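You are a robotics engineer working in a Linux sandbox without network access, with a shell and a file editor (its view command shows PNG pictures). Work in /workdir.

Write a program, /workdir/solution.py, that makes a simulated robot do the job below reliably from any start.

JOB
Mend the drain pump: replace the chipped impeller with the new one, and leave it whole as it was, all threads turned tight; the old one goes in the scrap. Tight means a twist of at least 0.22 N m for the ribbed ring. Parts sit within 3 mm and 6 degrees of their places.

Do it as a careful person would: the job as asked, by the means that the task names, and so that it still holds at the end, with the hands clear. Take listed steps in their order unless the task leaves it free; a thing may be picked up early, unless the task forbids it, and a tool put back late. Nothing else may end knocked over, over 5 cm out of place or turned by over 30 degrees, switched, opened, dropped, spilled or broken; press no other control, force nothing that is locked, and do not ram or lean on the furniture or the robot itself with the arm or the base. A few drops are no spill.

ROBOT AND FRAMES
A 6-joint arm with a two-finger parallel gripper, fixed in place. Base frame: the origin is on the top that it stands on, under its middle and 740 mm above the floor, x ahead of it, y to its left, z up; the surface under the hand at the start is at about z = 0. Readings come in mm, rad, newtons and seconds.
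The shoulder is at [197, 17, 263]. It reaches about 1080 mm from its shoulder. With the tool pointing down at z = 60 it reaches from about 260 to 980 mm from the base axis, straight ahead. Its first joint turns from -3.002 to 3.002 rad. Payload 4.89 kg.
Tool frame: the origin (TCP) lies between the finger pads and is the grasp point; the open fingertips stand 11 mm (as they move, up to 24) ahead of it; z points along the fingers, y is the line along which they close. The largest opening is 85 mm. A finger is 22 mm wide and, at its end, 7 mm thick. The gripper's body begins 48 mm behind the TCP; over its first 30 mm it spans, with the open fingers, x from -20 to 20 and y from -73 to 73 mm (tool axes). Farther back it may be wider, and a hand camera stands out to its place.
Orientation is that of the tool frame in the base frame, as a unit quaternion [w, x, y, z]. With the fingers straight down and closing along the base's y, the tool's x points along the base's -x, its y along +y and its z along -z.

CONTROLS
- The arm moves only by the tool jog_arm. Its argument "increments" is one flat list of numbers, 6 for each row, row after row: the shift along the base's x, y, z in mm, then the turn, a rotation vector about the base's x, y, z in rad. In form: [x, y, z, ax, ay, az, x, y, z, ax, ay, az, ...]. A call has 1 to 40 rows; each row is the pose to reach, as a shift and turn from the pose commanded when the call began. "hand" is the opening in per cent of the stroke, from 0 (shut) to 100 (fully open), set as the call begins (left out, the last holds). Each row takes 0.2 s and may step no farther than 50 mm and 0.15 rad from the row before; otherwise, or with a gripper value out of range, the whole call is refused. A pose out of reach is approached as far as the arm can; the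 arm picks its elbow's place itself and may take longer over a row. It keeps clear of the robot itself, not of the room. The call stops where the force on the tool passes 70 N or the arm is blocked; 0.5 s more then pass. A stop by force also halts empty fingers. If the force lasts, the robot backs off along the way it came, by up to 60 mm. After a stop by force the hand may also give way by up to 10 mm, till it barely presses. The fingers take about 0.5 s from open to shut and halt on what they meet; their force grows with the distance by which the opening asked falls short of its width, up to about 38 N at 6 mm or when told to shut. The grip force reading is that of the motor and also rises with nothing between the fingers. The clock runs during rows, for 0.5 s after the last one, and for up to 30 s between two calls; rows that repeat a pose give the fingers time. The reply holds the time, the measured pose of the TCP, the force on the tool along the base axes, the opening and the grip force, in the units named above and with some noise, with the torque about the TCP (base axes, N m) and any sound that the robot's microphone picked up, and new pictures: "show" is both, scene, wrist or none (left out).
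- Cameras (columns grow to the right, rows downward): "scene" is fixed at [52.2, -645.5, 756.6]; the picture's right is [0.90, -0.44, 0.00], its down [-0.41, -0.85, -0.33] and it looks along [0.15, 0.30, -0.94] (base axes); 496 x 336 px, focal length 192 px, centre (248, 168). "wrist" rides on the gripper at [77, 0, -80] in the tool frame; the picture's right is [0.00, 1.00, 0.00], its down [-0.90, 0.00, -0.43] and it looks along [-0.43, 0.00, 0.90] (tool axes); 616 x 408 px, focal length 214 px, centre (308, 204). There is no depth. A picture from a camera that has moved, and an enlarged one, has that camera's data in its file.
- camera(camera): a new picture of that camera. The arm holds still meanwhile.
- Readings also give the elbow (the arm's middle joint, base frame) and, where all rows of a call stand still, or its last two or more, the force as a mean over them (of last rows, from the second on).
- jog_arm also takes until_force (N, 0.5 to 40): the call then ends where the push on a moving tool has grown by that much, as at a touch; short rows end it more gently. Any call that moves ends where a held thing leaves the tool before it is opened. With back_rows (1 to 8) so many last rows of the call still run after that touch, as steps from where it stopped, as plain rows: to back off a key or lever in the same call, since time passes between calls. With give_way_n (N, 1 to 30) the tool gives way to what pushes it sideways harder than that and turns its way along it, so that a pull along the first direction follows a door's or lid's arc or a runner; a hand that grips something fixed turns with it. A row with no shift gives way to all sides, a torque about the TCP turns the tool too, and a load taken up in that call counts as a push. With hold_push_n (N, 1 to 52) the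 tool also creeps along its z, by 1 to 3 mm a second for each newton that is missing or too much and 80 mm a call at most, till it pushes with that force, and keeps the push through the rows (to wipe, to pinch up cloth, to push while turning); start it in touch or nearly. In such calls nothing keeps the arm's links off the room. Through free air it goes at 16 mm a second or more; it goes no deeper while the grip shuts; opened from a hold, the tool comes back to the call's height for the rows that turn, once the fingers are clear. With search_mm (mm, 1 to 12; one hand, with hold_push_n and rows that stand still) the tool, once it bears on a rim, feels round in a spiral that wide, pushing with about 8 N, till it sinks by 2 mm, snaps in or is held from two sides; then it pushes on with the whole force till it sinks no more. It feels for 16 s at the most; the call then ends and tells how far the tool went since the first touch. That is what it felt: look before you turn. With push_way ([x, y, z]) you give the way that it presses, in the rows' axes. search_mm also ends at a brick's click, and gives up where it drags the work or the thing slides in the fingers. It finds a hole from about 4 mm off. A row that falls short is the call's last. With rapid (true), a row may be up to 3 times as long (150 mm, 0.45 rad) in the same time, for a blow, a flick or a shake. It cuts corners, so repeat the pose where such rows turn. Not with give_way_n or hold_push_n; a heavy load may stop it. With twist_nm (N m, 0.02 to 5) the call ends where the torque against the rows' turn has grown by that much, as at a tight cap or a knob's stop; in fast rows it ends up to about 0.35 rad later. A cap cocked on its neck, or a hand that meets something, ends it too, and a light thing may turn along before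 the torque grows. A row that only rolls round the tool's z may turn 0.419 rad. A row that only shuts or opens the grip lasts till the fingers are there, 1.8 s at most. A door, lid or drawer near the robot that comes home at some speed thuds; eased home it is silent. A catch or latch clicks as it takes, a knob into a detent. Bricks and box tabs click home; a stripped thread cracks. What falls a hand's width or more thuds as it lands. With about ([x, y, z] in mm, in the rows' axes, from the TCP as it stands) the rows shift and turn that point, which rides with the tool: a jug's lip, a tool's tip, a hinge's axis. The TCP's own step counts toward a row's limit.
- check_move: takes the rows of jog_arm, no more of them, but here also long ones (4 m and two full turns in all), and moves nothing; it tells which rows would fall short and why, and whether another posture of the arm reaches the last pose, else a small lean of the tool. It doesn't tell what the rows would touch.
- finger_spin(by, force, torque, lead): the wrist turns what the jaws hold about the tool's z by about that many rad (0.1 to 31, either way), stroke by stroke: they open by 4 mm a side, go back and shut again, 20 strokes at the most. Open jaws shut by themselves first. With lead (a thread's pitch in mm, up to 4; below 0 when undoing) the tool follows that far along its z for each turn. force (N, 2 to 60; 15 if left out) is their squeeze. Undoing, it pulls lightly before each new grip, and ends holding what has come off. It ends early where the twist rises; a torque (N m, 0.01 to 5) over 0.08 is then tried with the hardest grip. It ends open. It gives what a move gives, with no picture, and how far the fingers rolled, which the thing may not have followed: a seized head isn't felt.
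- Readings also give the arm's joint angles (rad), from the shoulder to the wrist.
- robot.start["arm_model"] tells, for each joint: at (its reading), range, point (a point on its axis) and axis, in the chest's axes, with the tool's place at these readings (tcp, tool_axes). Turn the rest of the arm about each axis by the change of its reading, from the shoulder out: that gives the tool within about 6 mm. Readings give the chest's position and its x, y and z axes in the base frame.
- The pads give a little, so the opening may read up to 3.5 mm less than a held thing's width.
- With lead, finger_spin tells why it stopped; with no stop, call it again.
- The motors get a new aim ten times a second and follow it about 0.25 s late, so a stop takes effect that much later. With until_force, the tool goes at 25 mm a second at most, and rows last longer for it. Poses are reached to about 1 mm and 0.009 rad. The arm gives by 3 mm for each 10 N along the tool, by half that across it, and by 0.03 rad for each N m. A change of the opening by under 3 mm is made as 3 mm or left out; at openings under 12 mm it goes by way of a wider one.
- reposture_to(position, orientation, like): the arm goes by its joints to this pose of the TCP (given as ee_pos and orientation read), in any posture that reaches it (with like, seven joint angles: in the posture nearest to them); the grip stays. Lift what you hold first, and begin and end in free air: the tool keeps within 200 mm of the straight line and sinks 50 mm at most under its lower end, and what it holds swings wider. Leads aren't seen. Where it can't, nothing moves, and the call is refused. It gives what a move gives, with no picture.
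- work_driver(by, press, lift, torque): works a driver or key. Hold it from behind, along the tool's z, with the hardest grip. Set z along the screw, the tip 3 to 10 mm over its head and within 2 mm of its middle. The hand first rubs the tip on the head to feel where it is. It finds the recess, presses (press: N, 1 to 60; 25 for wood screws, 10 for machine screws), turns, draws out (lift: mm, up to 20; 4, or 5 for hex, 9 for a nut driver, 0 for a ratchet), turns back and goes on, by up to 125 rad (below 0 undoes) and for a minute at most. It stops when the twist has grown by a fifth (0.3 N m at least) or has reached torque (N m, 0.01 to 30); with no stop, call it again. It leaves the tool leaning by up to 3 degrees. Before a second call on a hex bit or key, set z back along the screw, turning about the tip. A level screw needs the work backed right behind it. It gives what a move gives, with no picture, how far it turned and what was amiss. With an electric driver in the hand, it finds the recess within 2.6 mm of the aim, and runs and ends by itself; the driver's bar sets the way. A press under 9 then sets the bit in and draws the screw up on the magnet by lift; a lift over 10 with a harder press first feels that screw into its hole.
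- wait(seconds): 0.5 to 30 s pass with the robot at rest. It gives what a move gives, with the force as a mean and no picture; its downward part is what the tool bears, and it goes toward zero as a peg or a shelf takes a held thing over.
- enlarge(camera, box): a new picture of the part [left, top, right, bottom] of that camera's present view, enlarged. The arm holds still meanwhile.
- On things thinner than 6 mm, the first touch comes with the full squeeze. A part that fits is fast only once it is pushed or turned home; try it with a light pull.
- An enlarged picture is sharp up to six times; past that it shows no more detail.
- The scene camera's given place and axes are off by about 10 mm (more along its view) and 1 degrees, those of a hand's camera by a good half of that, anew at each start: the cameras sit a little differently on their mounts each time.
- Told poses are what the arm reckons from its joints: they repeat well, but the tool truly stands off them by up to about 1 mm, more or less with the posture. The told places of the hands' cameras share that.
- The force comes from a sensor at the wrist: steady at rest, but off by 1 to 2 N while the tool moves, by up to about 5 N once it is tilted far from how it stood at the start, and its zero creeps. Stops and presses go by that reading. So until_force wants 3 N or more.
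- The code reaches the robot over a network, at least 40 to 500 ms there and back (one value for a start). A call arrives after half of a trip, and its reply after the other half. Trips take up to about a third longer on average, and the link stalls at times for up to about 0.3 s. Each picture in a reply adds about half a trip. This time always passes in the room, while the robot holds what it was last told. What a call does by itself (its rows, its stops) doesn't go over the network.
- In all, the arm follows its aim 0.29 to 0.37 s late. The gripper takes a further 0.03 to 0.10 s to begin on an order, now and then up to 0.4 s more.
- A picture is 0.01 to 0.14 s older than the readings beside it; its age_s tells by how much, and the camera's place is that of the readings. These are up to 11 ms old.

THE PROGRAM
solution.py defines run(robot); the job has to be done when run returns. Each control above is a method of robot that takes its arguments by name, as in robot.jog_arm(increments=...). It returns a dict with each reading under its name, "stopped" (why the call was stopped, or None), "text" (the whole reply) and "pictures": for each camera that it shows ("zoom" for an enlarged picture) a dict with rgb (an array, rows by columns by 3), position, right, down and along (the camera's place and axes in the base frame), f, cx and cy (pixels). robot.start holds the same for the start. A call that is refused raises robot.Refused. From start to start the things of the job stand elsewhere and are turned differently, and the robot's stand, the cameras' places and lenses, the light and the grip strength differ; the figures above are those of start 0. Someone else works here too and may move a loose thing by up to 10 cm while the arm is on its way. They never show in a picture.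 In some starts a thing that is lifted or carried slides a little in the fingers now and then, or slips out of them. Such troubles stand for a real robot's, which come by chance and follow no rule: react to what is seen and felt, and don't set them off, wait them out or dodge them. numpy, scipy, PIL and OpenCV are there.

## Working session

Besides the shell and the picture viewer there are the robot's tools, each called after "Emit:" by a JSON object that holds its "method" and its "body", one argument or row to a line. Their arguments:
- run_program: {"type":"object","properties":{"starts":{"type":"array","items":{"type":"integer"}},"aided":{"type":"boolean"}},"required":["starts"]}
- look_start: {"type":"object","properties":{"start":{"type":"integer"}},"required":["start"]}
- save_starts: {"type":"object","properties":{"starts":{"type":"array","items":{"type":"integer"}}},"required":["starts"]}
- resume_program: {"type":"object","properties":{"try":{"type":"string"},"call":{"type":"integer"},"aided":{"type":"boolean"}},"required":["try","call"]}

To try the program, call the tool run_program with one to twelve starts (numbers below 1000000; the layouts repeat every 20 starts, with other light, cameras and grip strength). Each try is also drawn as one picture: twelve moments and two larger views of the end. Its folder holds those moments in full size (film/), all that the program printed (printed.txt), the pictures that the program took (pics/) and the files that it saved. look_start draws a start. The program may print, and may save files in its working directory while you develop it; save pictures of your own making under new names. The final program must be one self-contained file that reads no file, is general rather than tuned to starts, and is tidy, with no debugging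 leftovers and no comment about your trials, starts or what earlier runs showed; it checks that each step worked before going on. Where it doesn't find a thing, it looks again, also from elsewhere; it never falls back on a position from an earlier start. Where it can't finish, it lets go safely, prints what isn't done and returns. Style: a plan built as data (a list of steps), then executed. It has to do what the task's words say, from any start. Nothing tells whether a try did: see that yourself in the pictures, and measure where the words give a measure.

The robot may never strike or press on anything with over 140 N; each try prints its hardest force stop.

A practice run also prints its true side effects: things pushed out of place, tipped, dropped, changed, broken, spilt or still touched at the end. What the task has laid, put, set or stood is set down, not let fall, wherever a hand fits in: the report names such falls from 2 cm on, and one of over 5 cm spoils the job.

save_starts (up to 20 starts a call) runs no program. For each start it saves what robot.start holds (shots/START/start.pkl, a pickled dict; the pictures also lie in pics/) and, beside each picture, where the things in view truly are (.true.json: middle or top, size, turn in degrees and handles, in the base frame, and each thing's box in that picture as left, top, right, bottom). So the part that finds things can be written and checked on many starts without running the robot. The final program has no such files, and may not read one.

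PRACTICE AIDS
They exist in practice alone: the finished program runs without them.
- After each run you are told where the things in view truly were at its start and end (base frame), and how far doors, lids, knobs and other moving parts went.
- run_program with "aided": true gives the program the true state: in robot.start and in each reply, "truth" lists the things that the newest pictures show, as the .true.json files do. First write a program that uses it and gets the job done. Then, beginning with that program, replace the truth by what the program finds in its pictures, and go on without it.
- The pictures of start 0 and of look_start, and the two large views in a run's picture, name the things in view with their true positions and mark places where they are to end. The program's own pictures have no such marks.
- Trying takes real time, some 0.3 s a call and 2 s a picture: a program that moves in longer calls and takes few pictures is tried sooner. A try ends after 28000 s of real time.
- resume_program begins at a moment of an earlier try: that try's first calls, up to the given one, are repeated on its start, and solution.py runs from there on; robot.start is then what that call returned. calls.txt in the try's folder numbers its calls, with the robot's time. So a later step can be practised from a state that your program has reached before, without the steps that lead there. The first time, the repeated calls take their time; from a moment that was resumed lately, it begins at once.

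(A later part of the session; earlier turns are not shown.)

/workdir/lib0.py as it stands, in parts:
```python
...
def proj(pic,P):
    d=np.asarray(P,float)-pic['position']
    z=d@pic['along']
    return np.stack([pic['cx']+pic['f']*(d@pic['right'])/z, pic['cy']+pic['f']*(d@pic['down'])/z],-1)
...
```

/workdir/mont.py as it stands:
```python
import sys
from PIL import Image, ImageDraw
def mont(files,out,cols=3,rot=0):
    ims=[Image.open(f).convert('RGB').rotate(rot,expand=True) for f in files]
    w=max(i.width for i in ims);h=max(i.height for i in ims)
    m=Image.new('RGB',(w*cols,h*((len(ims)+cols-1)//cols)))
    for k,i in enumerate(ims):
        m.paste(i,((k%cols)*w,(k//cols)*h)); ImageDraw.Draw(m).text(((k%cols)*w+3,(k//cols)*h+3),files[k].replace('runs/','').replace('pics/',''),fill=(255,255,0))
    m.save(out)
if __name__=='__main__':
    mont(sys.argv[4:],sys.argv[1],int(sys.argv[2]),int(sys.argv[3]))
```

Emit:
{"method": "run_program", "body": {
  "starts": [0,1,4,6,13,15],
  "aided": true
}}

```text
start 0: the program ran to its end; ended at 38 s after 27 calls; force stops 0; side effects: none; picture: runs/012_start0/film.png
truly, at the start (base frame, mm): new impeller middle [295.0, -825.0, 12.0], turned -141.0 degrees; pump housing middle [255.0, -600.0, 111.0], turned -90.0 degrees; ribbed ring middle [255.0, -600.0, 76.0], turned -90.0 degrees; scrap top [161.0, -838.0, 4.0], turned -97.0 degrees; drain pump leaflet middle [516.0, -635.0, 133.0], turned -78.0 degrees
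truly, at the end (base frame, mm): new impeller middle [295.0, -825.0, 12.0], turned -141.0 degrees; pump housing middle [255.0, -600.0, 111.0], turned -90.0 degrees; ribbed ring middle [255.0, -600.0, 76.0], turned -90.0 degrees; scrap top [161.0, -838.0, 4.0], turned -97.0 degrees; drain pump leaflet middle [516.0, -635.0, 133.0], turned -78.0 degrees; scrap tray middle [161.0, -838.0, 13.0], turned -97.0 degrees
t 1.0 p [267.3, -573.6, 400.4] yaw -0.1 F [-1.2, -0.4, -0.5] T [0.05, -0.19, -0.03] gap 85.2 0.0 []
t 2.2 p [254.7, -599.9, 399.9] yaw -0.1 F [-0.9, 0.4, 0.2] T [-0.07, -0.13, 0.0] gap 85.2 0.1 []
t 4.7 p [254.9, -600.2, 199.9] yaw -0.1 F [-0.3, -0.3, 0.1] T [0.03, -0.04, 0.03] gap 85.2 0.0 []
t 7.9 p [255.1, -600.3, 199.9] yaw 68.8 F [-1.0, 0.6, 0.3] T [-0.08, -0.16, 0.01] gap 85.2 0.1 []
t 11.6 p [255.2, -600.3, 200.3] yaw -17.2 F [-0.8, -0.1, -0.4] T [-0.01, -0.11, 0.01] gap 85.2 0.1 []
t 14.3 p [255.2, -600.3, 200.1] yaw -86.1 F [-1.2, 0.4, 0.7] T [-0.07, -0.17, 0.01] gap 85.2 0.2 []
t 17.9 p [254.7, -600.1, 200.0] yaw -171.9 F [-0.5, 0.3, -0.3] T [-0.07, -0.09, 0.0] gap 85.2 0.0 []
t 19.9 p [178.3, -600.1, 175.6] yaw -177.5 F [0.2, 0.4, 0.3] T [-0.06, 0.04, 0.01] gap 85.2 0.2 []
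t 23.7 p [178.4, -600.0, 175.2] yaw -85.9 F [-1.0, 0.1, 0.0] T [-0.01, -0.13, 0.03] gap 85.2 0.1 []
t 27.0 p [332.0, -599.6, 175.2] yaw 0.1 F [-1.8, -0.4, 0.2] T [0.02, -0.26, 0.01] gap 85.2 0.1 []
t 28.8 p [255.2, -600.5, 175.6] yaw -0.1 F [-0.4, -0.3, 0.3] T [0.03, -0.07, -0.01] gap 85.2 0.1 []
t 30.6 p [284.7, -529.7, 175.0] yaw -0.1 F [-1.0, -0.4, 0.1] T [0.03, -0.16, 0.01] gap 85.2 0.0 []
t 32.8 p [284.8, -670.4, 175.3] yaw -0.1 F [-0.7, 0.4, -0.8] T [-0.09, -0.1, 0.01] gap 85.2 0.0 []
t 34.5 p [254.8, -599.3, 175.0] yaw -0.1 F [-1.3, -0.1, -0.1] T [0.01, -0.2, -0.01] gap 85.2 0.0 []
t 35.9 p [254.7, -599.8, 125.2] yaw 0.0 F [-0.8, 0.3, 0.1] T [-0.03, -0.13, 0.01] gap 85.2 0.2 []
t 37.7 p [254.8, -600.0, 200.1] yaw 0.0 F [-0.4, 0.0, -0.3] T [-0.01, -0.05, -0.02] gap 85.2 0.1 []

start 1: the program ran to its end; ended at 35 s after 27 calls; force stops 0; side effects: none; picture: runs/012_start1/film.png
truly, at the start (base frame, mm): new impeller middle [198.0, -656.0, 12.0], turned 72.0 degrees; pump housing middle [305.0, -550.0, 111.0], turned -90.0 degrees; ribbed ring middle [305.0, -550.0, 76.0], turned -90.0 degrees; scrap top [353.0, -783.0, 4.0], turned -91.0 degrees
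truly, at the end (base frame, mm): new impeller middle [198.0, -656.0, 12.0], turned 72.0 degrees; pump housing middle [305.0, -550.0, 111.0], turned -90.0 degrees; ribbed ring middle [305.0, -550.0, 76.0], turned -90.0 degrees; scrap top [353.0, -783.0, 4.0], turned -91.0 degrees; scrap tray middle [353.0, -783.0, 13.0], turned -91.0 degrees; drain pump leaflet middle [580.0, -674.0, 133.0], turned -103.0 degrees
t 1.3 p [-42.1, -558.6, 400.3] yaw 0.0 F [0.4, -0.5, -0.7] T [0.08, 0.05, -0.01] gap 85.2 0.1 []
t 4.0 p [306.0, -550.2, 399.7] yaw 0.0 F [0.0, -0.1, 0.0] T [0.0, 0.01, -0.01] gap 85.2 0.0 []
t 6.1 p [305.2, -550.1, 199.9] yaw 0.0 F [0.6, -0.6, 0.0] T [0.08, 0.08, -0.01] gap 85.2 0.1 []
t 8.9 p [305.3, -550.0, 199.8] yaw 68.7 F [-0.1, -0.5, 0.0] T [0.07, 0.0, 0.0] gap 85.2 0.1 []
t 12.1 p [305.4, -550.1, 199.7] yaw -17.2 F [0.4, 0.1, 0.2] T [-0.02, 0.05, 0.0] gap 85.2 0.0 []
t 14.7 p [305.5, -550.2, 199.6] yaw -86.1 F [0.3, -0.3, 0.1] T [0.04, 0.05, 0.0] gap 85.2 0.1 []
t 17.9 p [305.5, -550.3, 199.6] yaw -172.1 F [-0.1, -0.4, 0.2] T [0.05, -0.01, 0.01] gap 85.2 0.0 []
t 19.5 p [228.0, -550.1, 175.0] yaw -177.6 F [0.5, 0.3, -0.5] T [-0.04, 0.09, -0.01] gap 85.2 0.0 []
t 22.9 p [228.2, -549.9, 174.7] yaw -85.9 F [0.7, -0.7, -0.5] T [0.11, 0.11, -0.01] gap 85.2 0.0 []
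t 25.9 p [382.3, -549.6, 175.4] yaw -0.1 F [-0.1, -0.4, -0.5] T [0.05, -0.02, 0.0] gap 85.2 0.1 []
t 27.3 p [305.2, -550.2, 175.2] yaw -0.2 F [0.6, -0.3, -0.2] T [0.05, 0.1, 0.0] gap 85.2 0.0 []
t 28.7 p [335.0, -479.7, 174.9] yaw -0.2 F [0.1, -0.7, -0.4] T [0.1, 0.01, -0.01] gap 85.2 0.0 []
t 30.5 p [335.4, -620.5, 175.3] yaw -0.2 F [-0.1, -0.5, -0.6] T [0.07, -0.01, 0.0] gap 85.2 0.0 []
t 31.9 p [305.0, -550.2, 175.3] yaw -0.2 F [0.3, -0.7, -0.5] T [0.1, 0.04, -0.01] gap 85.2 0.0 []
t 33.0 p [305.2, -549.8, 124.9] yaw -0.2 F [0.4, 0.0, -0.4] T [-0.01, 0.06, 0.0] gap 85.2 0.0 []
t 34.4 p [305.3, -550.3, 200.6] yaw -0.2 F [0.2, 0.0, -0.8] T [0.01, 0.03, -0.03] gap 85.2 0.0 []

start 4: the program ran to its end; ended at 38 s after 27 calls; force stops 0; side effects: none; picture: runs/012_start4/film.png
truly, at the start (base frame, mm): new impeller middle [215.0, -543.0, 12.0], turned 112.0 degrees; pump housing middle [305.0, -450.0, 111.0], turned -90.0 degrees; ribbed ring middle [305.0, -450.0, 76.0], turned -90.0 degrees; scrap top [355.0, -724.0, 4.0], turned 14.0 degrees; drain pump leaflet middle [551.0, -381.0, 133.0], turned -72.0 degrees; scrap tray middle [355.0, -724.0, 13.0], turned 14.0 degrees
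truly, at the end (base frame, mm): new impeller middle [215.0, -543.0, 12.0], turned 112.0 degrees; pump housing middle [305.0, -450.0, 111.0], turned -90.0 degrees; ribbed ring middle [305.0, -450.0, 76.0], turned -90.0 degrees; scrap top [355.0, -724.0, 4.0], turned 14.0 degrees; drain pump leaflet middle [551.0, -381.0, 133.0], turned -72.0 degrees; scrap tray middle [355.0, -724.0, 13.0], turned 14.0 degrees
t 1.2 p [219.8, -485.6, 400.2] yaw 0.0 F [0.8, -0.2, -1.6] T [0.05, 0.11, -0.02] gap 85.1 0.0 []
t 2.7 p [305.1, -449.8, 399.9] yaw 0.0 F [-0.5, 0.2, -0.7] T [-0.01, -0.07, 0.0] gap 85.1 0.0 []
t 5.2 p [305.0, -448.9, 199.7] yaw 0.0 F [0.3, -0.8, -1.6] T [0.13, 0.03, 0.01] gap 85.1 0.0 []
t 8.4 p [305.2, -449.8, 199.7] yaw 68.9 F [0.2, -0.3, -1.1] T [0.05, 0.01, 0.01] gap 85.1 0.0 []
t 11.9 p [305.1, -449.7, 200.0] yaw -17.2 F [-0.6, -0.4, -0.8] T [0.07, -0.09, 0.01] gap 85.1 0.0 []
t 14.7 p [305.0, -449.7, 199.8] yaw -86.0 F [0.3, -0.3, -0.8] T [0.06, 0.04, 0.0] gap 85.1 0.0 []
t 18.2 p [305.0, -449.9, 199.7] yaw -171.9 F [-0.9, 0.4, -0.7] T [-0.04, -0.12, 0.01] gap 85.1 0.1 []
t 20.2 p [228.1, -450.0, 175.1] yaw -177.5 F [0.4, 0.6, -1.0] T [-0.07, 0.06, -0.02] gap 85.1 0.0 []
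t 23.9 p [228.2, -449.9, 174.9] yaw -85.7 F [0.0, -0.7, -1.3] T [0.11, 0.01, -0.01] gap 85.1 0.0 []
t 27.1 p [382.4, -449.7, 174.6] yaw 0.0 F [-0.3, -0.6, -0.8] T [0.09, -0.06, -0.01] gap 85.1 0.1 []
t 28.8 p [305.3, -450.1, 174.9] yaw -0.1 F [0.2, -0.5, -1.4] T [0.09, 0.05, -0.01] gap 85.1 0.1 []
t 30.5 p [334.5, -379.9, 175.0] yaw -0.1 F [0.0, -0.3, -1.0] T [0.05, -0.01, 0.0] gap 85.1 0.0 []
t 32.7 p [335.4, -519.9, 175.4] yaw -0.1 F [0.0, 0.2, -1.2] T [-0.03, 0.01, -0.02] gap 85.1 0.1 []
t 34.4 p [304.7, -449.7, 174.9] yaw -0.1 F [0.1, -0.2, -0.8] T [0.04, 0.02, 0.0] gap 85.1 0.0 []
t 35.7 p [305.5, -449.8, 125.1] yaw -0.1 F [0.4, -0.2, -0.6] T [0.06, 0.06, 0.0] gap 85.1 0.2 []
t 37.5 p [305.3, -449.6, 199.9] yaw -0.1 F [-0.4, -0.8, -1.1] T [0.13, -0.05, -0.01] gap 85.1 0.0 []

start 6: the program ran to its end; ended at 39 s after 27 calls; force stops 0; side effects: none; picture: runs/012_start6/film.png
truly, at the start (base frame, mm): new impeller middle [365.0, -739.0, 12.0], turned 166.0 degrees; pump housing middle [305.0, -600.0, 111.0], turned -90.0 degrees; ribbed ring middle [305.0, -600.0, 76.0], turned -90.0 degrees; drain pump leaflet middle [576.0, -493.0, 133.0], turned -79.0 degrees
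truly, at the end (base frame, mm): new impeller middle [365.0, -739.0, 12.0], turned 166.0 degrees; pump housing middle [305.0, -600.0, 111.0], turned -90.0 degrees; ribbed ring middle [305.0, -600.0, 76.0], turned -90.0 degrees; scrap top [284.0, -884.0, 4.0], turned -90.0 degrees; drain pump leaflet middle [576.0, -493.0, 133.0], turned -79.0 degrees; scrap tray middle [284.0, -884.0, 13.0], turned -90.0 degrees
t 1.0 p [402.4, -315.3, 400.3] yaw 0.0 F [-0.2, 0.3, -0.1] T [-0.06, -0.03, -0.02] gap 85.1 0.0 []
t 3.5 p [304.8, -600.0, 400.0] yaw 0.0 F [-0.3, 0.1, -0.4] T [-0.03, -0.04, 0.0] gap 85.1 0.1 []
t 6.1 p [304.5, -600.0, 199.7] yaw 0.0 F [-0.3, 0.1, 0.5] T [-0.01, -0.03, 0.01] gap 85.1 0.0 []
t 9.3 p [304.6, -600.1, 199.9] yaw 69.0 F [-0.3, -0.1, -0.3] T [0.02, -0.05, 0.01] gap 85.1 0.0 []
t 12.9 p [304.4, -599.9, 199.6] yaw -17.2 F [0.0, 0.2, 0.3] T [-0.02, -0.01, 0.0] gap 85.1 0.0 []
t 15.6 p [304.4, -599.8, 199.9] yaw -85.9 F [-0.1, 0.0, 0.0] T [-0.01, -0.01, 0.01] gap 85.1 0.1 []
t 19.2 p [304.3, -599.9, 199.7] yaw -171.9 F [-0.2, 0.2, 0.0] T [-0.03, 0.0, 0.01] gap 85.1 0.1 []
t 21.2 p [227.2, -599.9, 175.7] yaw -177.4 F [0.0, 0.1, -0.2] T [-0.02, 0.01, -0.02] gap 85.1 0.0 []
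t 24.9 p [227.7, -599.8, 175.4] yaw -85.9 F [0.0, 0.2, 0.1] T [-0.02, 0.02, -0.01] gap 85.1 0.2 []
t 28.1 p [381.8, -599.8, 174.8] yaw 0.0 F [-0.4, 0.0, 0.3] T [-0.01, -0.07, 0.01] gap 85.1 0.0 []
t 29.9 p [304.2, -599.8, 174.9] yaw -0.1 F [0.1, 0.3, -0.4] T [-0.05, 0.04, -0.02] gap 85.1 0.0 []
t 31.8 p [334.8, -529.5, 175.3] yaw -0.1 F [-0.2, 0.0, -0.5] T [0.01, -0.02, 0.0] gap 85.1 0.0 []
t 34.2 p [334.8, -670.5, 175.7] yaw -0.1 F [0.1, 0.2, -0.1] T [-0.04, 0.02, -0.01] gap 85.1 0.0 []
t 36.0 p [304.2, -599.8, 175.1] yaw -0.1 F [0.2, -0.3, -0.3] T [0.04, 0.01, -0.02] gap 85.1 0.0 []
t 37.3 p [304.6, -600.0, 125.1] yaw -0.1 F [-0.2, 0.3, 0.3] T [-0.07, -0.04, 0.02] gap 85.1 0.0 []
t 39.1 p [304.5, -599.8, 200.0] yaw -0.1 F [0.3, -0.1, -0.4] T [0.01, 0.04, -0.02] gap 85.1 0.0 []

start 13: the program ran to its end; ended at 43 s after 27 calls; force stops 0; side effects: none; picture: runs/012_start13/film.png
truly, at the start (base frame, mm): new impeller middle [392.0, -487.0, 12.0], turned 10.0 degrees; pump housing middle [305.0, -500.0, 111.0], turned -90.0 degrees; ribbed ring middle [305.0, -500.0, 76.0], turned -90.0 degrees; scrap top [204.0, -740.0, 4.0], turned -130.0 degrees
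truly, at the end (base frame, mm): new impeller middle [392.0, -487.0, 12.0], turned 10.0 degrees; pump housing middle [305.0, -500.0, 111.0], turned -90.0 degrees; ribbed ring middle [305.0, -500.0, 76.0], turned -90.0 degrees; scrap top [204.0, -740.0, 4.0], turned -130.0 degrees; scrap tray middle [204.0, -740.0, 13.0], turned -130.0 degrees; drain pump leaflet middle [643.0, -562.0, 133.0], turned -93.0 degrees
t 1.3 p [256.8, -374.1, 399.7] yaw 0.0 F [-0.1, -0.2, -0.4] T [0.01, 0.0, -0.01] gap 85.1 0.0 []
t 3.2 p [304.7, -500.1, 400.0] yaw 0.0 F [-0.3, -0.2, 0.5] T [0.03, -0.03, 0.01] gap 85.1 0.1 []
t 6.1 p [304.9, -500.2, 200.3] yaw 0.0 F [-0.1, 0.2, 0.5] T [-0.04, -0.01, 0.02] gap 85.1 0.1 []
t 9.5 p [305.0, -500.2, 200.0] yaw 68.9 F [-0.1, 0.2, 0.3] T [-0.02, 0.0, 0.02] gap 85.1 0.0 []
t 13.4 p [304.9, -500.1, 199.8] yaw -17.1 F [-0.4, -0.1, 0.2] T [0.02, -0.05, 0.02] gap 85.1 0.0 []
t 16.3 p [304.8, -500.0, 200.1] yaw -85.9 F [-0.3, 0.1, -0.1] T [-0.01, -0.03, 0.02] gap 85.1 0.1 []
t 20.2 p [304.8, -500.2, 200.0] yaw -171.9 F [-0.1, 0.2, 0.1] T [-0.02, -0.01, 0.02] gap 85.1 0.0 []
t 22.5 p [227.9, -500.3, 175.1] yaw -177.6 F [-0.2, 0.2, 0.3] T [-0.02, 0.0, 0.0] gap 85.1 0.0 []
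t 26.6 p [228.3, -500.2, 174.9] yaw -86.0 F [-0.5, -0.1, 0.1] T [0.02, -0.06, 0.01] gap 85.1 0.0 []
t 29.9 p [382.3, -499.5, 174.9] yaw -0.2 F [-0.6, 0.0, 0.2] T [0.01, -0.08, 0.02] gap 85.1 0.0 []
t 32.1 p [304.9, -500.2, 175.4] yaw -0.3 F [-0.3, -0.2, 0.0] T [0.01, -0.04, 0.0] gap 85.1 0.0 []
t 34.3 p [334.5, -429.8, 175.1] yaw -0.3 F [-0.4, 0.2, 0.4] T [-0.04, -0.06, 0.02] gap 85.1 0.0 []
t 36.8 p [335.3, -570.3, 175.4] yaw -0.3 F [-0.3, -0.1, -0.1] T [0.0, -0.02, -0.01] gap 85.1 0.0 []
t 39.0 p [305.4, -500.2, 174.9] yaw -0.3 F [-0.1, 0.0, 0.2] T [-0.01, -0.02, 0.0] gap 85.1 0.1 []
t 40.4 p [304.8, -500.1, 125.2] yaw -0.3 F [-0.4, 0.3, 0.3] T [-0.06, -0.06, 0.01] gap 85.1 0.0 []
t 42.5 p [305.2, -500.2, 200.4] yaw -0.3 F [0.0, 0.2, 0.0] T [-0.02, 0.01, 0.0] gap 85.1 0.0 []

start 15: the program ran to its end; ended at 34 s after 27 calls; force stops 0; side effects: none; picture: runs/012_start15/film.png
truly, at the start (base frame, mm): new impeller middle [143.0, -657.0, 12.0], turned 141.0 degrees; pump housing middle [255.0, -600.0, 111.0], turned -90.0 degrees; ribbed ring middle [255.0, -600.0, 76.0], turned -90.0 degrees; scrap top [104.0, -826.0, 4.0], turned -146.0 degrees; scrap tray middle [104.0, -826.0, 13.0], turned -146.0 degrees
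truly, at the end (base frame, mm): new impeller middle [143.0, -657.0, 12.0], turned 141.0 degrees; pump housing middle [255.0, -600.0, 111.0], turned -90.0 degrees; ribbed ring middle [255.0, -600.0, 76.0], turned -90.0 degrees; scrap top [104.0, -826.0, 4.0], turned -146.0 degrees; drain pump leaflet middle [475.0, -578.0, 133.0], turned -106.0 degrees; scrap tray middle [104.0, -826.0, 13.0], turned -146.0 degrees
t 1.3 p [-105.3, -769.0, 400.5] yaw -0.1 F [0.2, 0.1, -0.2] T [-0.01, 0.03, 0.0] gap 85.1 0.0 []
t 4.0 p [255.4, -599.7, 400.0] yaw -0.1 F [0.1, 0.0, 0.5] T [0.0, 0.0, 0.0] gap 85.1 0.0 []
t 6.0 p [255.8, -599.5, 199.5] yaw -0.1 F [0.2, 0.2, 0.4] T [-0.01, 0.02, 0.04] gap 85.1 0.2 []
t 8.8 p [255.0, -599.4, 199.7] yaw 68.8 F [0.5, 0.3, 0.4] T [-0.05, 0.07, 0.0] gap 85.1 0.2 []
t 12.0 p [254.9, -600.3, 199.5] yaw -17.2 F [0.2, 0.4, 0.1] T [-0.05, 0.02, 0.01] gap 85.1 0.0 []
t 14.5 p [255.0, -600.3, 200.0] yaw -85.9 F [0.6, 0.6, -0.2] T [-0.09, 0.08, 0.01] gap 85.1 0.0 []
t 17.7 p [255.1, -600.5, 199.9] yaw -171.7 F [0.4, 0.3, 0.4] T [-0.05, 0.05, 0.02] gap 85.1 0.0 []
t 19.2 p [178.2, -599.7, 175.0] yaw -177.4 F [0.7, 0.6, 0.1] T [-0.07, 0.11, 0.0] gap 85.1 0.0 []
t 22.6 p [178.4, -599.6, 174.6] yaw -85.7 F [0.8, 0.8, 0.1] T [-0.11, 0.12, 0.02] gap 85.1 0.0 []
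t 25.6 p [332.0, -600.3, 174.6] yaw 0.2 F [0.0, 0.1, -0.1] T [-0.02, 0.0, 0.01] gap 85.1 0.1 []
t 27.0 p [255.0, -599.6, 174.5] yaw 0.0 F [0.3, 0.2, 0.3] T [-0.02, 0.06, 0.0] gap 85.1 0.0 []
t 28.3 p [285.2, -529.5, 175.4] yaw 0.0 F [0.2, -0.1, -0.4] T [0.01, 0.02, 0.01] gap 85.1 0.2 []
t 30.1 p [285.1, -669.8, 175.3] yaw 0.0 F [0.3, 0.3, -0.1] T [-0.04, 0.05, 0.01] gap 85.1 0.1 []
t 31.5 p [255.7, -599.5, 174.6] yaw 0.0 F [0.4, -0.1, 0.7] T [0.02, 0.04, 0.01] gap 85.1 0.0 []
t 32.6 p [255.2, -599.9, 125.0] yaw 0.0 F [0.5, 0.5, 0.6] T [-0.07, 0.06, 0.02] gap 85.1 0.0 []
t 34.0 p [255.5, -599.4, 200.0] yaw 0.0 F [0.7, 0.2, -0.3] T [-0.03, 0.09, 0.0] gap 85.1 0.0 []
```

```bash
cd /workdir; d=$(ls -d runs/* | tail -1); ls $d; python3 mont.py pics/m.png 3 0 $(ls $d/pics/*wrist*.png | tail -1) $(ls $d/pics/*zoom*.png)
```

```text
cal.pkl
calls.txt
film
film.png
pics
printed.txt
solution.py
```

View /workdir/pics/m.png

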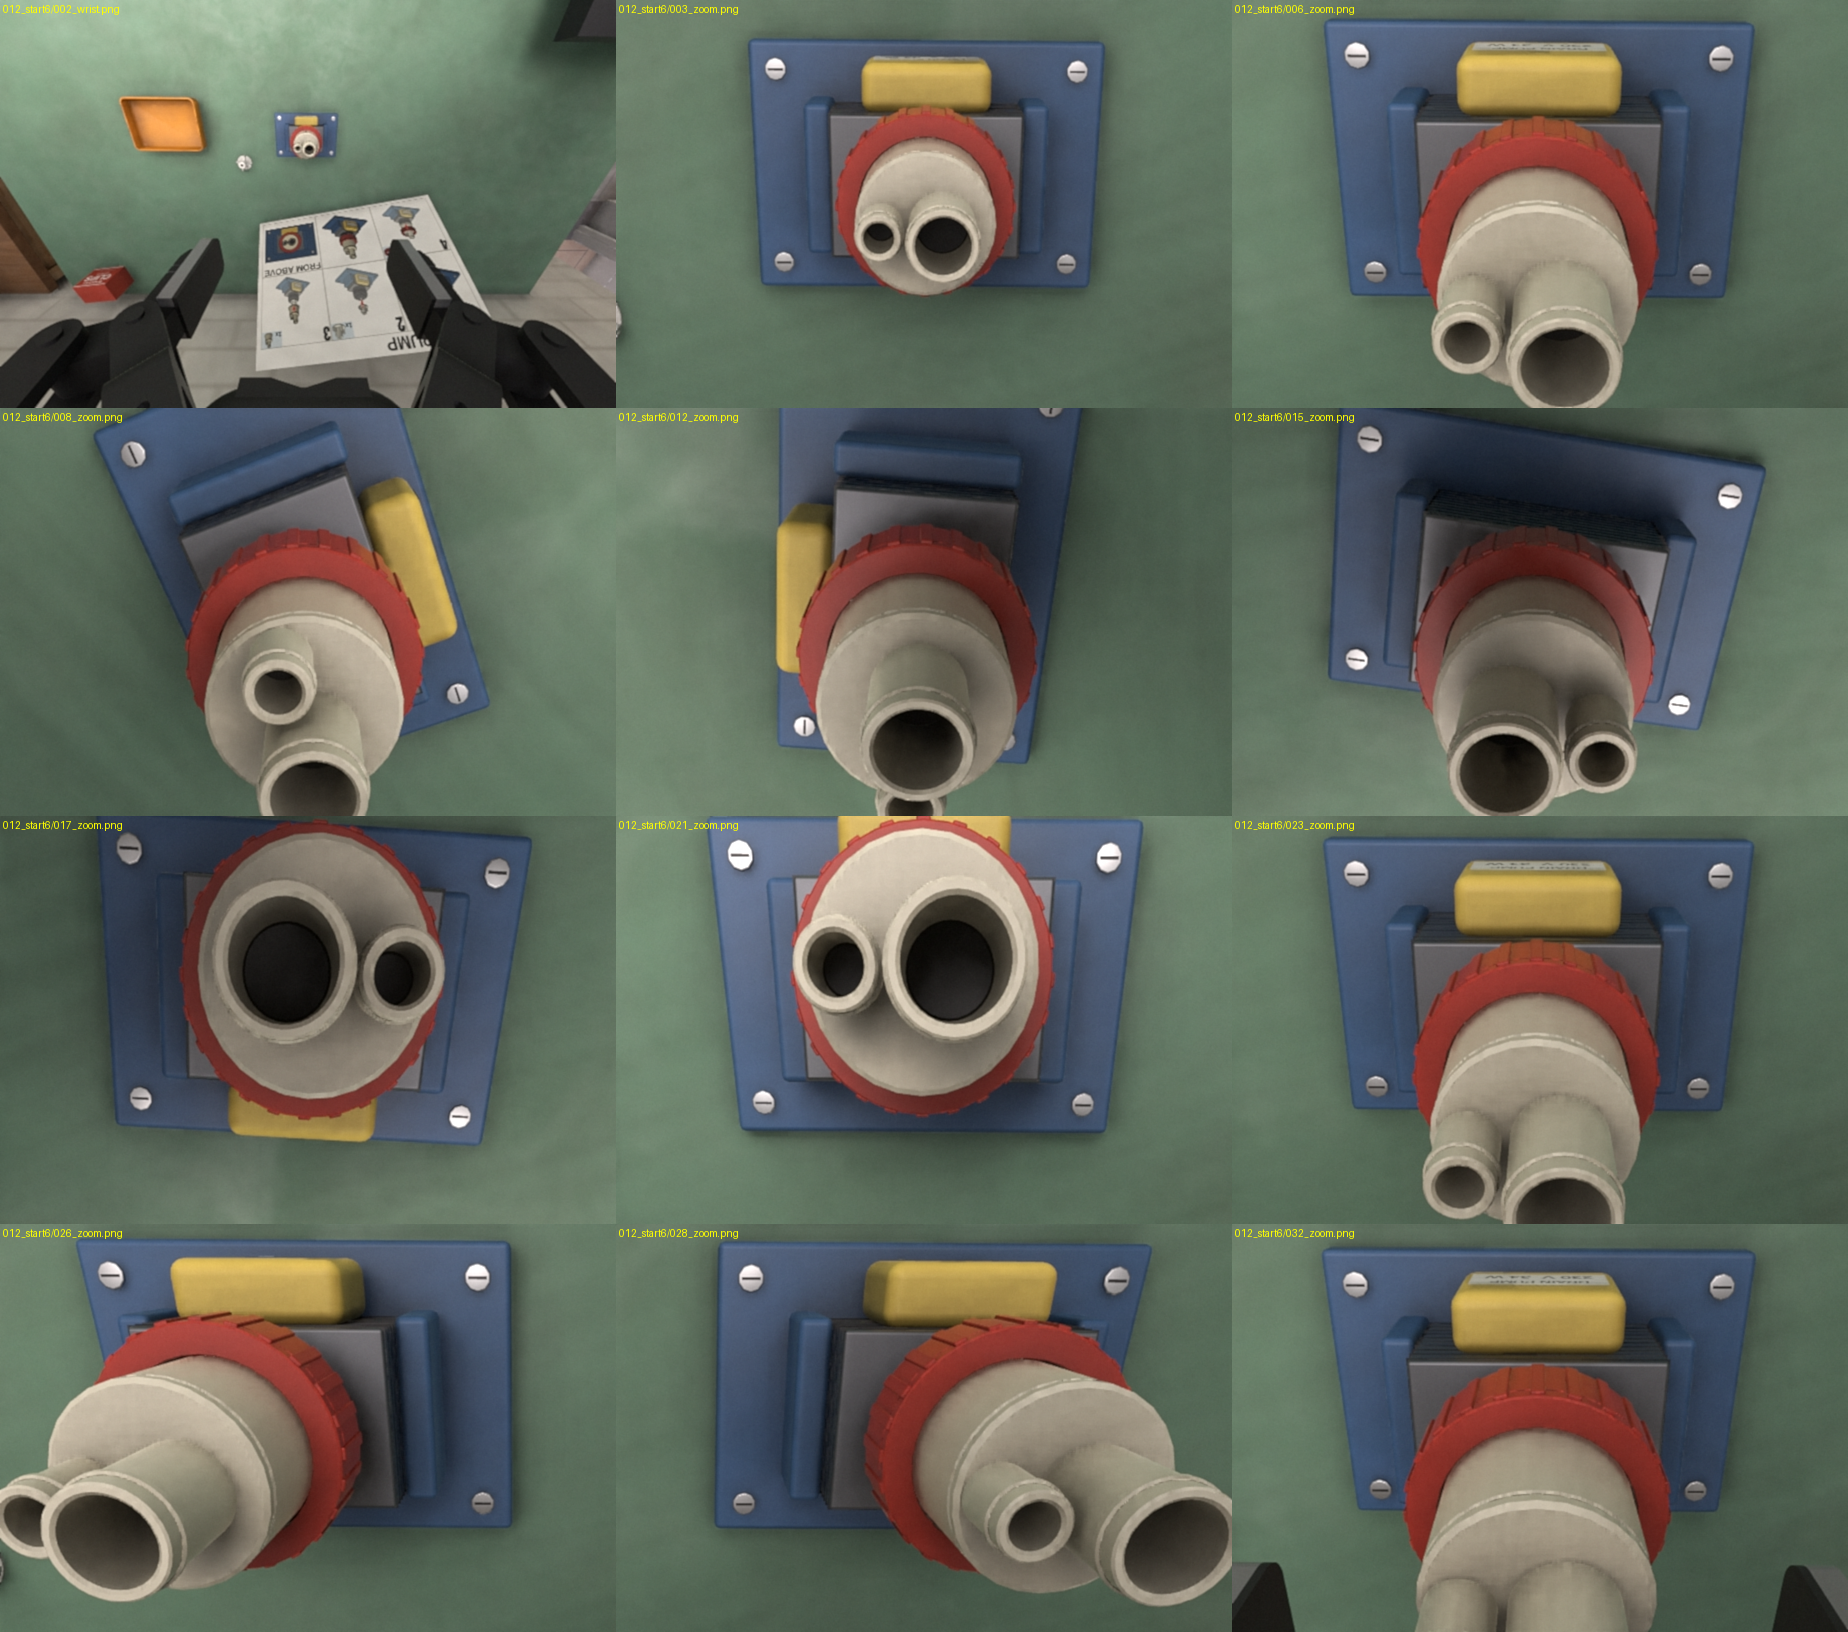

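```bash
cd /workdir && cat > cal1.py <<'E'
import pickle,glob,numpy as np,cv2
from scipy.optimize import least_squares
from scipy import ndimage as ndi
from lib0 import *
np.set_printoptions(precision=2,suppress=True,linewidth=200)
def warp(pic,c,z,half,res):
    g=np.arange(-half,half+res/2,res); X,Y=np.meshgrid(c[0]+g,c[1]+g,indexing='ij')
    uv=proj(pic,np.stack([X,Y,np.full_like(X,z)],-1)).astype(np.float32)-0.5
    return cv2.remap(pic['rgb'],uv[...,0],uv[...,1],cv2.INTER_LINEAR).astype(np.float32),g
def screws(pic,c):
    im,g=warp(pic,c,7,85,0.2)
    im=cv2.GaussianBlur(im,(0,0),1.2)
    b=(im[...,2]-im[...,0])/(im[...,2]+im[...,0]+10)
    m=b>0.14
    holes=ndi.binary_fill_holes(m)&~m
    lab,n=ndi.label(holes); out=[]
    for i in range(1,n+1):
        ys,xs=np.nonzero(lab==i); A=len(ys)*0.04
        if 20<A<70 and max(np.ptp(ys),np.ptp(xs))*0.2<10:
            P=np.array([c[0]+g[0]+ys.mean()*0.2,c[1]+g[0]+xs.mean()*0.2,7])
            out.append((P,proj(pic,P),A))
    return out
for f in sorted(glob.glob('runs/012*/cal.pkl')):
    P,out=pickle.load(open(f,'rb'))
    obs=[]
    for ee,q,pic,_ in out[1:]:
        for S,uv,A in screws(pic,P):
            d=S-P
            if abs(abs(d[0])-34)<12 and abs(abs(d[1])-50)<12: obs.append((pic,int(d[0]>0)*2+int(d[1]>0),uv,A))
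    def res(x,usef):
        r=[]; dR=Rot.from_rotvec(x[3:6]).as_matrix()
        for pic,k,uv,A in obs:
            M=np.stack([pic['right'],pic['down'],pic['along']],1); p=pic['position']+M@x[:3]; M=M@dR
            d=M.T@(x[7+3*k:10+3*k]-p)
            e=(np.array([pic['cx'],pic['cy']])+pic['f']*(1+usef*x[6])*d[:2]/d[2]-uv)*d[2]/pic['f']
            r+=list(e)
        return np.r_[r,(x[9::3].mean()-7)*10,x[6]*0.01]
    for usef in (0,1):
        x0=np.r_[np.zeros(7),np.concatenate([P+[sx*34,sy*50,7] for sx in(-1,1) for sy in (-1,1)])]
        s=least_squares(res,x0,args=(usef,))
        S=s.x[7:].reshape(4,3)
        print(f[5:17],len(obs),'rms %.3f'%np.sqrt(np.mean(s.fun**2)),'t',s.x[:3],'deg',np.degrees(s.x[3:6]),'f %.4f'%s.x[6],'centre err',S.mean(0)-P,'span',S[2:].mean(0)-S[:2].mean(0),S[1::2].mean(0)-S[::2].mean(0),'A %.0f'%np.mean([o[3] for o in obs]))
E
python3 cal1.py
```

```text
012_start0/c 33 rms 0.097 t [-3.89 -3.34  0.07] deg [ 0.16  0.35 -0.19] f -0.0000 centre err [-0.75 -1.33  7.  ] span [70.06  0.   -0.13] [  0.18 109.89  -0.52] A 59
012_start0/c 33 rms 0.095 t [-3.89 -3.17 -0.45] deg [ 0.2   0.35 -0.19] f 0.0026 centre err [-0.74 -1.33  7.  ] span [70.04  0.01 -0.18] [  0.17 109.84  -0.51] A 59
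012_start1/c 28 rms 0.127 t [-1.03 -2.62 -9.87] deg [-0.2   0.59 -0.21] f 0.0000 centre err [0.72 0.84 7.  ] span [70.1   0.09  0.58] [  0.01 110.29   0.06] A 55
012_start1/c 28 rms 0.122 t [-1.03 -2.9  -9.01] deg [-0.26  0.6  -0.21] f -0.0042 centre err [0.69 0.85 7.  ] span [70.13  0.08  0.66] [ -0.   110.37   0.07] A 55
012_start13/ 37 rms 0.078 t [-2.4  -1.57  3.74] deg [0.32 0.17 0.34] f -0.0000 centre err [-0.17 -0.32  7.  ] span [70.07 -0.11 -0.03] [  0.17 110.06   0.01] A 58
012_start13/ 37 rms 0.076 t [-2.4  -1.44  3.37] deg [0.35 0.17 0.34] f 0.0020 centre err [-0.17 -0.32  7.  ] span [70.05 -0.1  -0.06] [  0.17 110.03   0.01] A 58
012_start15/ 37 rms 0.162 t [-4.39 -1.71 -1.77] deg [-0.24  0.02 -0.11] f 0.0000 centre err [ 0.36 -0.42  7.  ] span [70.12 -0.05  0.27] [  0.08 110.22   0.06] A 51
012_start15/ 37 rms 0.159 t [-4.39 -1.94 -1.06] deg [-0.3   0.02 -0.11] f -0.0037 centre err [ 0.35 -0.42  7.  ] span [70.14 -0.05  0.34] [  0.08 110.29   0.06] A 51
012_start4/c 24 rms 0.105 t [ 2.7   3.45 -0.43] deg [0.32 0.22 0.16] f -0.0000 centre err [-0.16  0.39  7.  ] span [69.87  0.15  0.67] [  0.08 110.06   0.74] A 62
012_start4/c 24 rms 0.105 t [ 2.69  3.49 -0.55] deg [0.33 0.22 0.16] f 0.0006 centre err [-0.15  0.39  7.  ] span [69.87  0.15  0.66] [  0.08 110.05   0.74] A 62
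012_start6/c 30 rms 0.083 t [0.95 2.65 8.38] deg [-0.72  0.29 -0.48] f -0.0000 centre err [-0.27  0.67  7.  ] span [69.98  0.12 -0.06] [ -0.07 109.92  -0.  ] A 58
012_start6/c 30 rms 0.083 t [0.95 2.67 8.33] deg [-0.72  0.29 -0.48] f 0.0003 centre err [-0.27  0.67  7.  ] span [69.98  0.13 -0.06] [ -0.07 109.92  -0.  ] A 58
```

```bash
mkdir -p /workdir/src && cd /workdir && cat > src/a_view.py <<'E'
"""Mend the drain pump: swap the chipped impeller for the new one.

Lengths are in mm, angles in rad, forces in N; places are in the base frame.
"""
import math
from dataclasses import dataclass, field

import cv2
import numpy as np
from scipy import ndimage
from scipy.optimize import least_squares, minimize
from scipy.spatial.transform import Rotation

X, Y, Z = np.eye(3)

# The pump. Heights are taken from the bench, with the parts in their seats.
SCREWS = np.array([[x, y, 7.0] for x in (-35, 35) for y in (-55, 55)])
SHAFT_TOP = 101.0
PUMP_TOP = 144.0
PITCH = 3.0


class Trouble(Exception):
    """A step cannot be finished."""


def turn(axis, angle):
    return Rotation.from_rotvec(np.asarray(axis, float) * angle).as_matrix()


def rotvec(matrix):
    return Rotation.from_matrix(matrix).as_rotvec()


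def wrap(angle, period=2 * math.pi):
    return (angle + period / 2) % period - period / 2


def at(xy, z):
    return np.array([xy[0], xy[1], z], float)


def flat_distance(a, b):
    return math.hypot(a[0] - b[0], a[1] - b[1])


# ---------------------------------------------------------------- pictures

class View:
    """A picture with the place and axes (right, down, along) of its camera."""

    def __init__(self, picture, mount_error=np.zeros(6)):
        self.picture = picture
        self.rgb = picture["rgb"]
        told = np.stack([picture["right"], picture["down"], picture["along"]], 1)
        self.origin = np.asarray(picture["position"], float) + told @ mount_error[:3]
        self.axes = told @ Rotation.from_rotvec(mount_error[3:]).as_matrix()
        self.f = picture["f"]
        self.centre = np.array([picture["cx"], picture["cy"]])

    def depth(self, points):
        return (points - self.origin) @ self.axes[:, 2]

    def project(self, points):
        local = (points - self.origin) @ self.axes
        return self.centre + self.f * local[..., :2] / np.maximum(local[..., 2:], 1e-3)

    def on_level(self, pixel, z):
        """The point of the level z that shows at this pixel."""
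        ray = self.axes @ np.append((pixel - self.centre) / self.f, 1.0)
        return self.origin + ray * (z - self.origin[2]) / min(ray[2], -1e-6)

    def sample(self, image, points):
        """The image's values where a grid of points shows; 0 outside the picture."""
        uv = np.clip(self.project(points) - 0.5, -9, 9999).astype(np.float32)
        return cv2.remap(image, uv[..., 0], uv[..., 1], cv2.INTER_LINEAR)


class Grid:
    """A square of cells on one level, rows along x and columns along y."""

    def __init__(self, middle, half, cell):
        self.cell = cell
        steps = np.arange(-half, half + cell / 2, cell)
        x, y = np.meshgrid(middle[0] + steps, middle[1] + steps, indexing="ij")
        self.points = np.stack([x, y, np.full_like(x, middle[2])], -1)

    def place(self, index):
        return self.points[0, 0] + at(index, 0) * self.cell

    def read(self, image, points):
        index = (np.atleast_2d(points)[:, :2] - self.points[0, 0, :2]) / self.cell
        return ndimage.map_coordinates(image, index.T, order=1)

    def distance_to(self, mask):
        return ndimage.distance_transform_edt(~mask) * self.cell


def colours(rgb):
    """Masks of the colours that tell the things apart."""
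    hsv = cv2.cvtColor(cv2.GaussianBlur(rgb, (0, 0), 0.7).astype(np.float32) / 255, cv2.COLOR_RGB2HSV)
    hue, sat, val = np.moveaxis(hsv, -1, 0)
    bench = (hue > 80) & (hue < 175) & (sat > 0.14) & (val > 0.08)
    light = np.median(val[bench]) if bench.any() else 0.5
    return {
        "bench": bench,
        "blue": (hue > 195) & (hue < 245) & (sat > 0.3) & (val > 0.12),
        "red": ((hue < 14) | (hue > 340)) & (sat > 0.45) & (val > 0.15),
        "orange": (hue >= 14) & (hue < 44) & (sat > 0.42) & (val > 0.15),
        "pale": ~bench & (sat < 0.33) & (val > 0.7 * light),
    }


def blobs(mask, smallest):
    """The connected patches of a mask that have at least so many cells."""
    labels, count = ndimage.label(mask)
    sizes = np.bincount(labels.ravel())
    return [labels == i for i in range(1, count + 1) if sizes[i] >= smallest]


def grown(mask, cells):
    disc = cv2.getStructuringElement(cv2.MORPH_ELLIPSE, (2 * cells + 1, 2 * cells + 1))
    return cv2.dilate(mask.astype(np.uint8), disc) > 0


def closed(mask, cells):
    return ~grown(~grown(mask, cells), cells)


def pump_sightings(view):
    """(likeness, place) of each blue plate that lies on the bench."""
    masks = colours(view.rgb)
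    found = []
    for blob in blobs(closed(masks["blue"], 3), 25):
        rows, columns = np.nonzero(blob)
        place = view.on_level(np.array([columns.mean(), rows.mean()]) + 0.5, 10.0)
        if flat_distance(place, (0, 0)) > 1100:
            continue
        scale = view.f / view.depth(place)
        if not 30 < max(np.ptp(rows), np.ptp(columns)) / scale < 230:
            continue
        near = grown(blob, 2 + int(30 * scale))
        border = grown(blob, 2 + int(12 * scale)) & ~grown(blob, 2)
        on_bench = masks["bench"][border].mean()
        if on_bench > 0.25:
            found.append((on_bench + 0.5 * (masks["red"] & near).any(), at(place, 0)))
    return found


def screw_heads(view, pump):
    """The places of the round heads that interrupt the blue plate."""
    grid = Grid(at(pump, SCREWS[0, 2]), 110, 0.25)
    top = cv2.GaussianBlur(view.sample(view.rgb, grid.points).astype(np.float32), (0, 0), 1.0)
    blueness = (top[..., 2] - top[..., 0]) / (top[..., 2] + top[..., 0] + 10)
    if not (blueness > 0.15).any():
        return []
    plate = blueness > 0.55 * np.median(blueness[blueness > 0.15])
    heads = []
    for blob in blobs(ndimage.binary_fill_holes(plate) & ~plate, 25 / grid.cell ** 2):
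        cells = np.argwhere(blob)
        spread = np.sqrt(np.linalg.eigvalsh(np.cov(cells.T))) * grid.cell
        if spread[1] < 2.7 and spread[1] < 1.25 * spread[0]:
            heads.append(grid.place(cells.mean(0)))
    return heads


def plate_pose(heads):
    """(middle, heading) of four heads that form the plate's rectangle, or None."""
    if len(heads) != 4:
        return None
    middle = np.mean(heads, 0)
    long_side = np.linalg.svd((heads - middle)[:, :2])[2][0]
    heading = wrap(math.atan2(-long_side[0], long_side[1]), math.pi)
    corners = np.abs((heads - middle) @ turn(Z, heading))[:, :2]
    if np.abs(corners - np.abs(SCREWS[:, :2])).max() > 5:
        return None
    return at(middle, 0), heading


def calibrate(pictures, pump, heading):
    """Fit the camera's mount error and the pump's place to views of the screws."""
    sightings = []
    for picture in pictures:
        view = View(picture)
        for head in screw_heads(view, pump):
            gaps = np.linalg.norm(pump + SCREWS @ turn(Z, heading).T - head, axis=1)
            if gaps.min() < 30:
                sightings.append((picture, gaps.argmin(), view.project(head)))

    def misses(guess):
        screws = at(guess[6:8], 0) + SCREWS @ turn(Z, guess[8]).T
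        out = []
        for picture, screw, pixel in sightings:
            view = View(picture, guess[:6])
            out.extend((view.project(screws[screw]) - pixel) * view.depth(screws[screw]) / view.f)
        return out

    if len(sightings) < 2.5 * len(pictures):
        return None
    fit = least_squares(misses, np.r_[np.zeros(6), pump[:2], heading], loss="soft_l1", f_scale=0.2,
                        x_scale=[1, 1, 1, 0.004, 0.004, 0.004, 1, 1, 0.01])
    if np.median(np.abs(fit.fun)) > 0.35:
        return None
    return fit.x[:6], at(fit.x[6:8], 0), fit.x[8]
E
cat > t1.py <<'E'
import pickle,glob,json
exec(open('src/a_view.py').read())
np.set_printoptions(precision=2,suppress=True,linewidth=200)
for s in range(20):
    d=pickle.load(open(f'shots/{s}/start.pkl','rb'))
    t=json.load(open(f'shots/{s}/pics/000_wrist.true.json'))['things']+json.load(open(f'shots/{s}/pics/000_scene.true.json'))['things']
    P=[x['centre'] for x in t if x['name']=='ribbed ring'][0]
    print(s,{c:[(round(float(l),2),round(flat_distance(p,P))) for l,p in pump_sightings(View(d['pictures'][c]))] for c in ('scene','wrist')})
for f in sorted(glob.glob('runs/012*/cal.pkl')):
    P,out=pickle.load(open(f,'rb'))
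    pics=[o[2] for o in out[1:]]
    print([len(screw_heads(View(p),P)) for p in pics])
    pp=plate_pose(np.array(screw_heads(View(pics[0]),P)))
    for sub in (range(len(pics)),[0,1,4,5,6,10],[0,1,4,10],[0,5,6,7]):
        m,p,h=calibrate([pics[i] for i in sub],*pp)
        print('  ',m[:3],np.degrees(m[3:]),p-P,round(np.degrees(h),2))
E
python3 t1.py
```

```text
0 {'scene': [(1.15, 66), (1.17, 30)], 'wrist': [(1.01, 50), (1.04, 47)]}
1 {'scene': [(0.81, 54)], 'wrist': [(1.17, 20)]}
2 {'scene': [(1.15, 7)], 'wrist': [(1.18, 13)]}
3 {'scene': [(1.13, 41), (1.07, 67)], 'wrist': [(1.17, 14)]}
4 {'scene': [(0.8, 31)], 'wrist': [(1.11, 50), (1.1, 46)]}
5 {'scene': [(1.14, 31), (1.15, 64)], 'wrist': [(1.09, 32)]}
6 {'scene': [(1.24, 54), (0.81, 287)], 'wrist': [(1.18, 28)]}
7 {'scene': [(1.26, 49), (0.42, 282)], 'wrist': [(1.18, 17)]}
8 {'scene': [(1.17, 59), (1.19, 38)], 'wrist': [(1.3, 33)]}
9 {'scene': [(0.63, 63), (1.14, 31)], 'wrist': [(1.0, 37)]}
10 {'scene': [(1.27, 42)], 'wrist': [(1.12, 51), (1.18, 55)]}
11 {'scene': [(1.27, 30)], 'wrist': [(1.21, 28)]}
12 {'scene': [(0.91, 33)], 'wrist': [(1.09, 62), (1.19, 42)]}
13 {'scene': [(1.08, 25)], 'wrist': [(1.11, 55), (1.2, 44)]}
14 {'scene': [(1.13, 9)], 'wrist': [(1.19, 25)]}
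15 {'scene': [(1.1, 45), (1.06, 51)], 'wrist': [(1.18, 25)]}
16 {'scene': [], 'wrist': []}
17 {'scene': [(0.89, 53)], 'wrist': [(1.15, 12)]}
18 {'scene': [(1.18, 31)], 'wrist': []}
19 {'scene': [(1.19, 10)], 'wrist': [(1.18, 6)]}
[4, 4, 2, 2, 4, 4, 4, 4, 3, 3, 4]
   [-3.85 -3.26 -0.07] [ 0.16  0.35 -0.19] [-0.69 -1.36  0.  ] -0.01
   [-3.79 -3.28 -0.24] [ 0.15  0.34 -0.2 ] [-0.65 -1.39  0.  ] 0.01
   [ 1.68 -3.28 -0.1 ] [ 0.16 -1.35  3.39] [-0.74 -1.37  0.  ] -3.96
   [-3.69 -3.41 -0.25] [ 0.12  0.33 -0.23] [-0.62 -1.42  0.  ] 0.02
[4, 4, 2, 2, 3, 4, 4, 4, 3, 3, 4]
   [-1.04 -2.72 -9.34] [-0.19  0.59 -0.21] [0.71 0.83 0.  ] 0.04
   [-1.14 -2.72 -9.3 ] [-0.19  0.62 -0.26] [0.73 0.85 0.  ] 0.08
   [-49.92  12.63  -2.02] [  0.06  16.13 -32.53] [0.64 0.78 0.  ] 35.89
   [-1.17 -2.3  -9.39] [-0.14  0.64 -0.28] [0.68 0.88 0.  ] 0.08
[4, 4, 2, 2, 4, 4, 4, 4, 3, 3, 4]
   [-2.38 -1.6   3.92] [0.32 0.16 0.35] [-0.19 -0.33  0.  ] -0.1
   [-2.43 -1.58  3.9 ] [0.32 0.19 0.3 ] [-0.18 -0.32  0.  ] -0.04
   [-2.63 -1.5   4.14] [0.33 0.25 0.15] [-0.15 -0.33  0.  ] 0.11
   [-2.43 -1.65  3.88] [0.31 0.19 0.28] [-0.2  -0.29  0.  ] -0.02
[4, 4, 2, 3, 4, 4, 4, 4, 3, 3, 4]
   [-4.44 -1.85 -1.29] [-0.24  0.03 -0.11] [ 0.37 -0.41  0.  ] -0.05
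   [-4.48 -1.95 -1.23] [-0.26  0.01 -0.04] [ 0.38 -0.38  0.  ] -0.12
   [-1.2  -2.05 -1.23] [-0.26 -1.01  2.09] [ 0.4 -0.4  0. ] -2.47
   [-4.32 -1.56 -1.35] [-0.2   0.04 -0.17] [ 0.28 -0.35  0.  ] -0.01
[4, 4, 2, 1, 2, 4, 3, 4, 3, 3, 4]
   [ 2.75  3.34 -0.35] [0.31 0.2  0.2 ] [-0.15  0.47  0.  ] -0.08
   [ 2.74  3.38 -0.24] [0.33 0.21 0.18] [-0.2   0.51  0.  ] -0.06
   [51.99 22.58  8.73] [  0.27 -17.91  38.32] [-0.41  0.97  0.  ] -42.29
   [ 2.82  3.65 -0.24] [0.36 0.22 0.13] [-0.26  0.49  0.  ] -0.02
[4, 4, 2, 0, 4, 4, 4, 4, 3, 3, 4]
   [0.99 2.72 8.32] [-0.72  0.29 -0.49] [-0.26  0.68  0.  ] 0.06
   [0.94 2.63 8.32] [-0.73  0.28 -0.44] [-0.23  0.71  0.  ] 0.01
   [3.7  2.62 8.31] [-0.76 -0.7   1.57] [-0.15  0.66  0.  ] -2.23
   [1.11 2.79 8.32] [-0.7   0.31 -0.58] [-0.31  0.75  0.  ] 0.15
```

```bash
cd /workdir && cat > t2.py <<'E'
import pickle,glob,json
exec(open('src/a_view.py').read())
np.set_printoptions(precision=2,suppress=True,linewidth=200)
def hsv(c): return cv2.cvtColor(np.float32(c).reshape(1,1,3)/255,cv2.COLOR_RGB2HSV).ravel()
for s in range(20):
    d=pickle.load(open(f'shots/{s}/start.pkl','rb'))
    for c in ('scene','wrist'):
        v=View(d['pictures'][c]); m=colours(v.rgb)
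        t=json.load(open(f'shots/{s}/pics/000_{c}.true.json'))['things']
        o=[s,c,hsv(np.median(v.rgb[m['bench']],0))]
        for x in t:
            if x['name']=='ribbed ring':
                l,tp,r,b=x['box']; w=r-l
                sub=v.rgb[max(0,tp-w):b+w,max(0,l-w):r+w].reshape(-1,3).astype(float)
                k=(sub[:,2]-sub[:,0])/(sub[:,2]+sub[:,0]+10); o.append(hsv(np.median(sub[np.argsort(k)[-int(len(k)*0.08):]],0)))
            if x['name']=='new impeller':
                l,tp,r,b=x['box']; sub=v.rgb[max(0,tp):b,max(0,l):r].reshape(-1,3).astype(float)
                if len(sub): o.append(hsv(np.median(sub[np.argsort(sub[:,0])[-int(len(sub)*0.3):]],0)))
        print(*o)
E
python3 t2.py
```

```text
0 scene [107.14   0.22   0.5 ] [62.61  0.09  0.99] [211.95   0.39   0.39]
0 wrist [105.6    0.22   0.45] [40.91  0.11  0.78] [215.     0.36   0.39]
1 scene [93.1   0.23  0.49] [46.15  0.1   1.  ] [216.67   0.32   0.22]
1 wrist [104.12   0.23   0.58] [49.09  0.09  0.91] [210.     0.42   0.37]
2 scene [136.36   0.19   0.46] [45.    0.01  0.96] [216.67   0.36   0.39]
2 wrist [130.91   0.2    0.44] [42.35  0.04  0.84] [215.38   0.41   0.37]
3 scene [115.     0.22   0.44] [56.67  0.08  0.89] [210.     0.35   0.31]
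3 wrist [116.     0.22   0.53] [66.32  0.1   0.77] [210.     0.46   0.34]
4 scene [96.    0.23  0.58] [61.58  0.08  0.94] [206.34   0.33   0.24]
4 wrist [106.88   0.24   0.53] [49.41  0.08  0.88] [210.86   0.39   0.35]
5 scene [127.27   0.22   0.59] [85.38  0.05  1.  ] [211.3    0.41   0.44]
5 wrist [120.     0.21   0.59] [76.88  0.07  0.91] [204.62   0.41   0.38]Traceback (most recent call last):
  File "/workdir/t2.py", line 17, in <module>
    l,tp,r,b=x['box']; sub=v.rgb[max(0,tp):b,max(0,l):r].reshape(-1,3).astype(float)
             ~^^^^^^^
KeyError: 'box'
```

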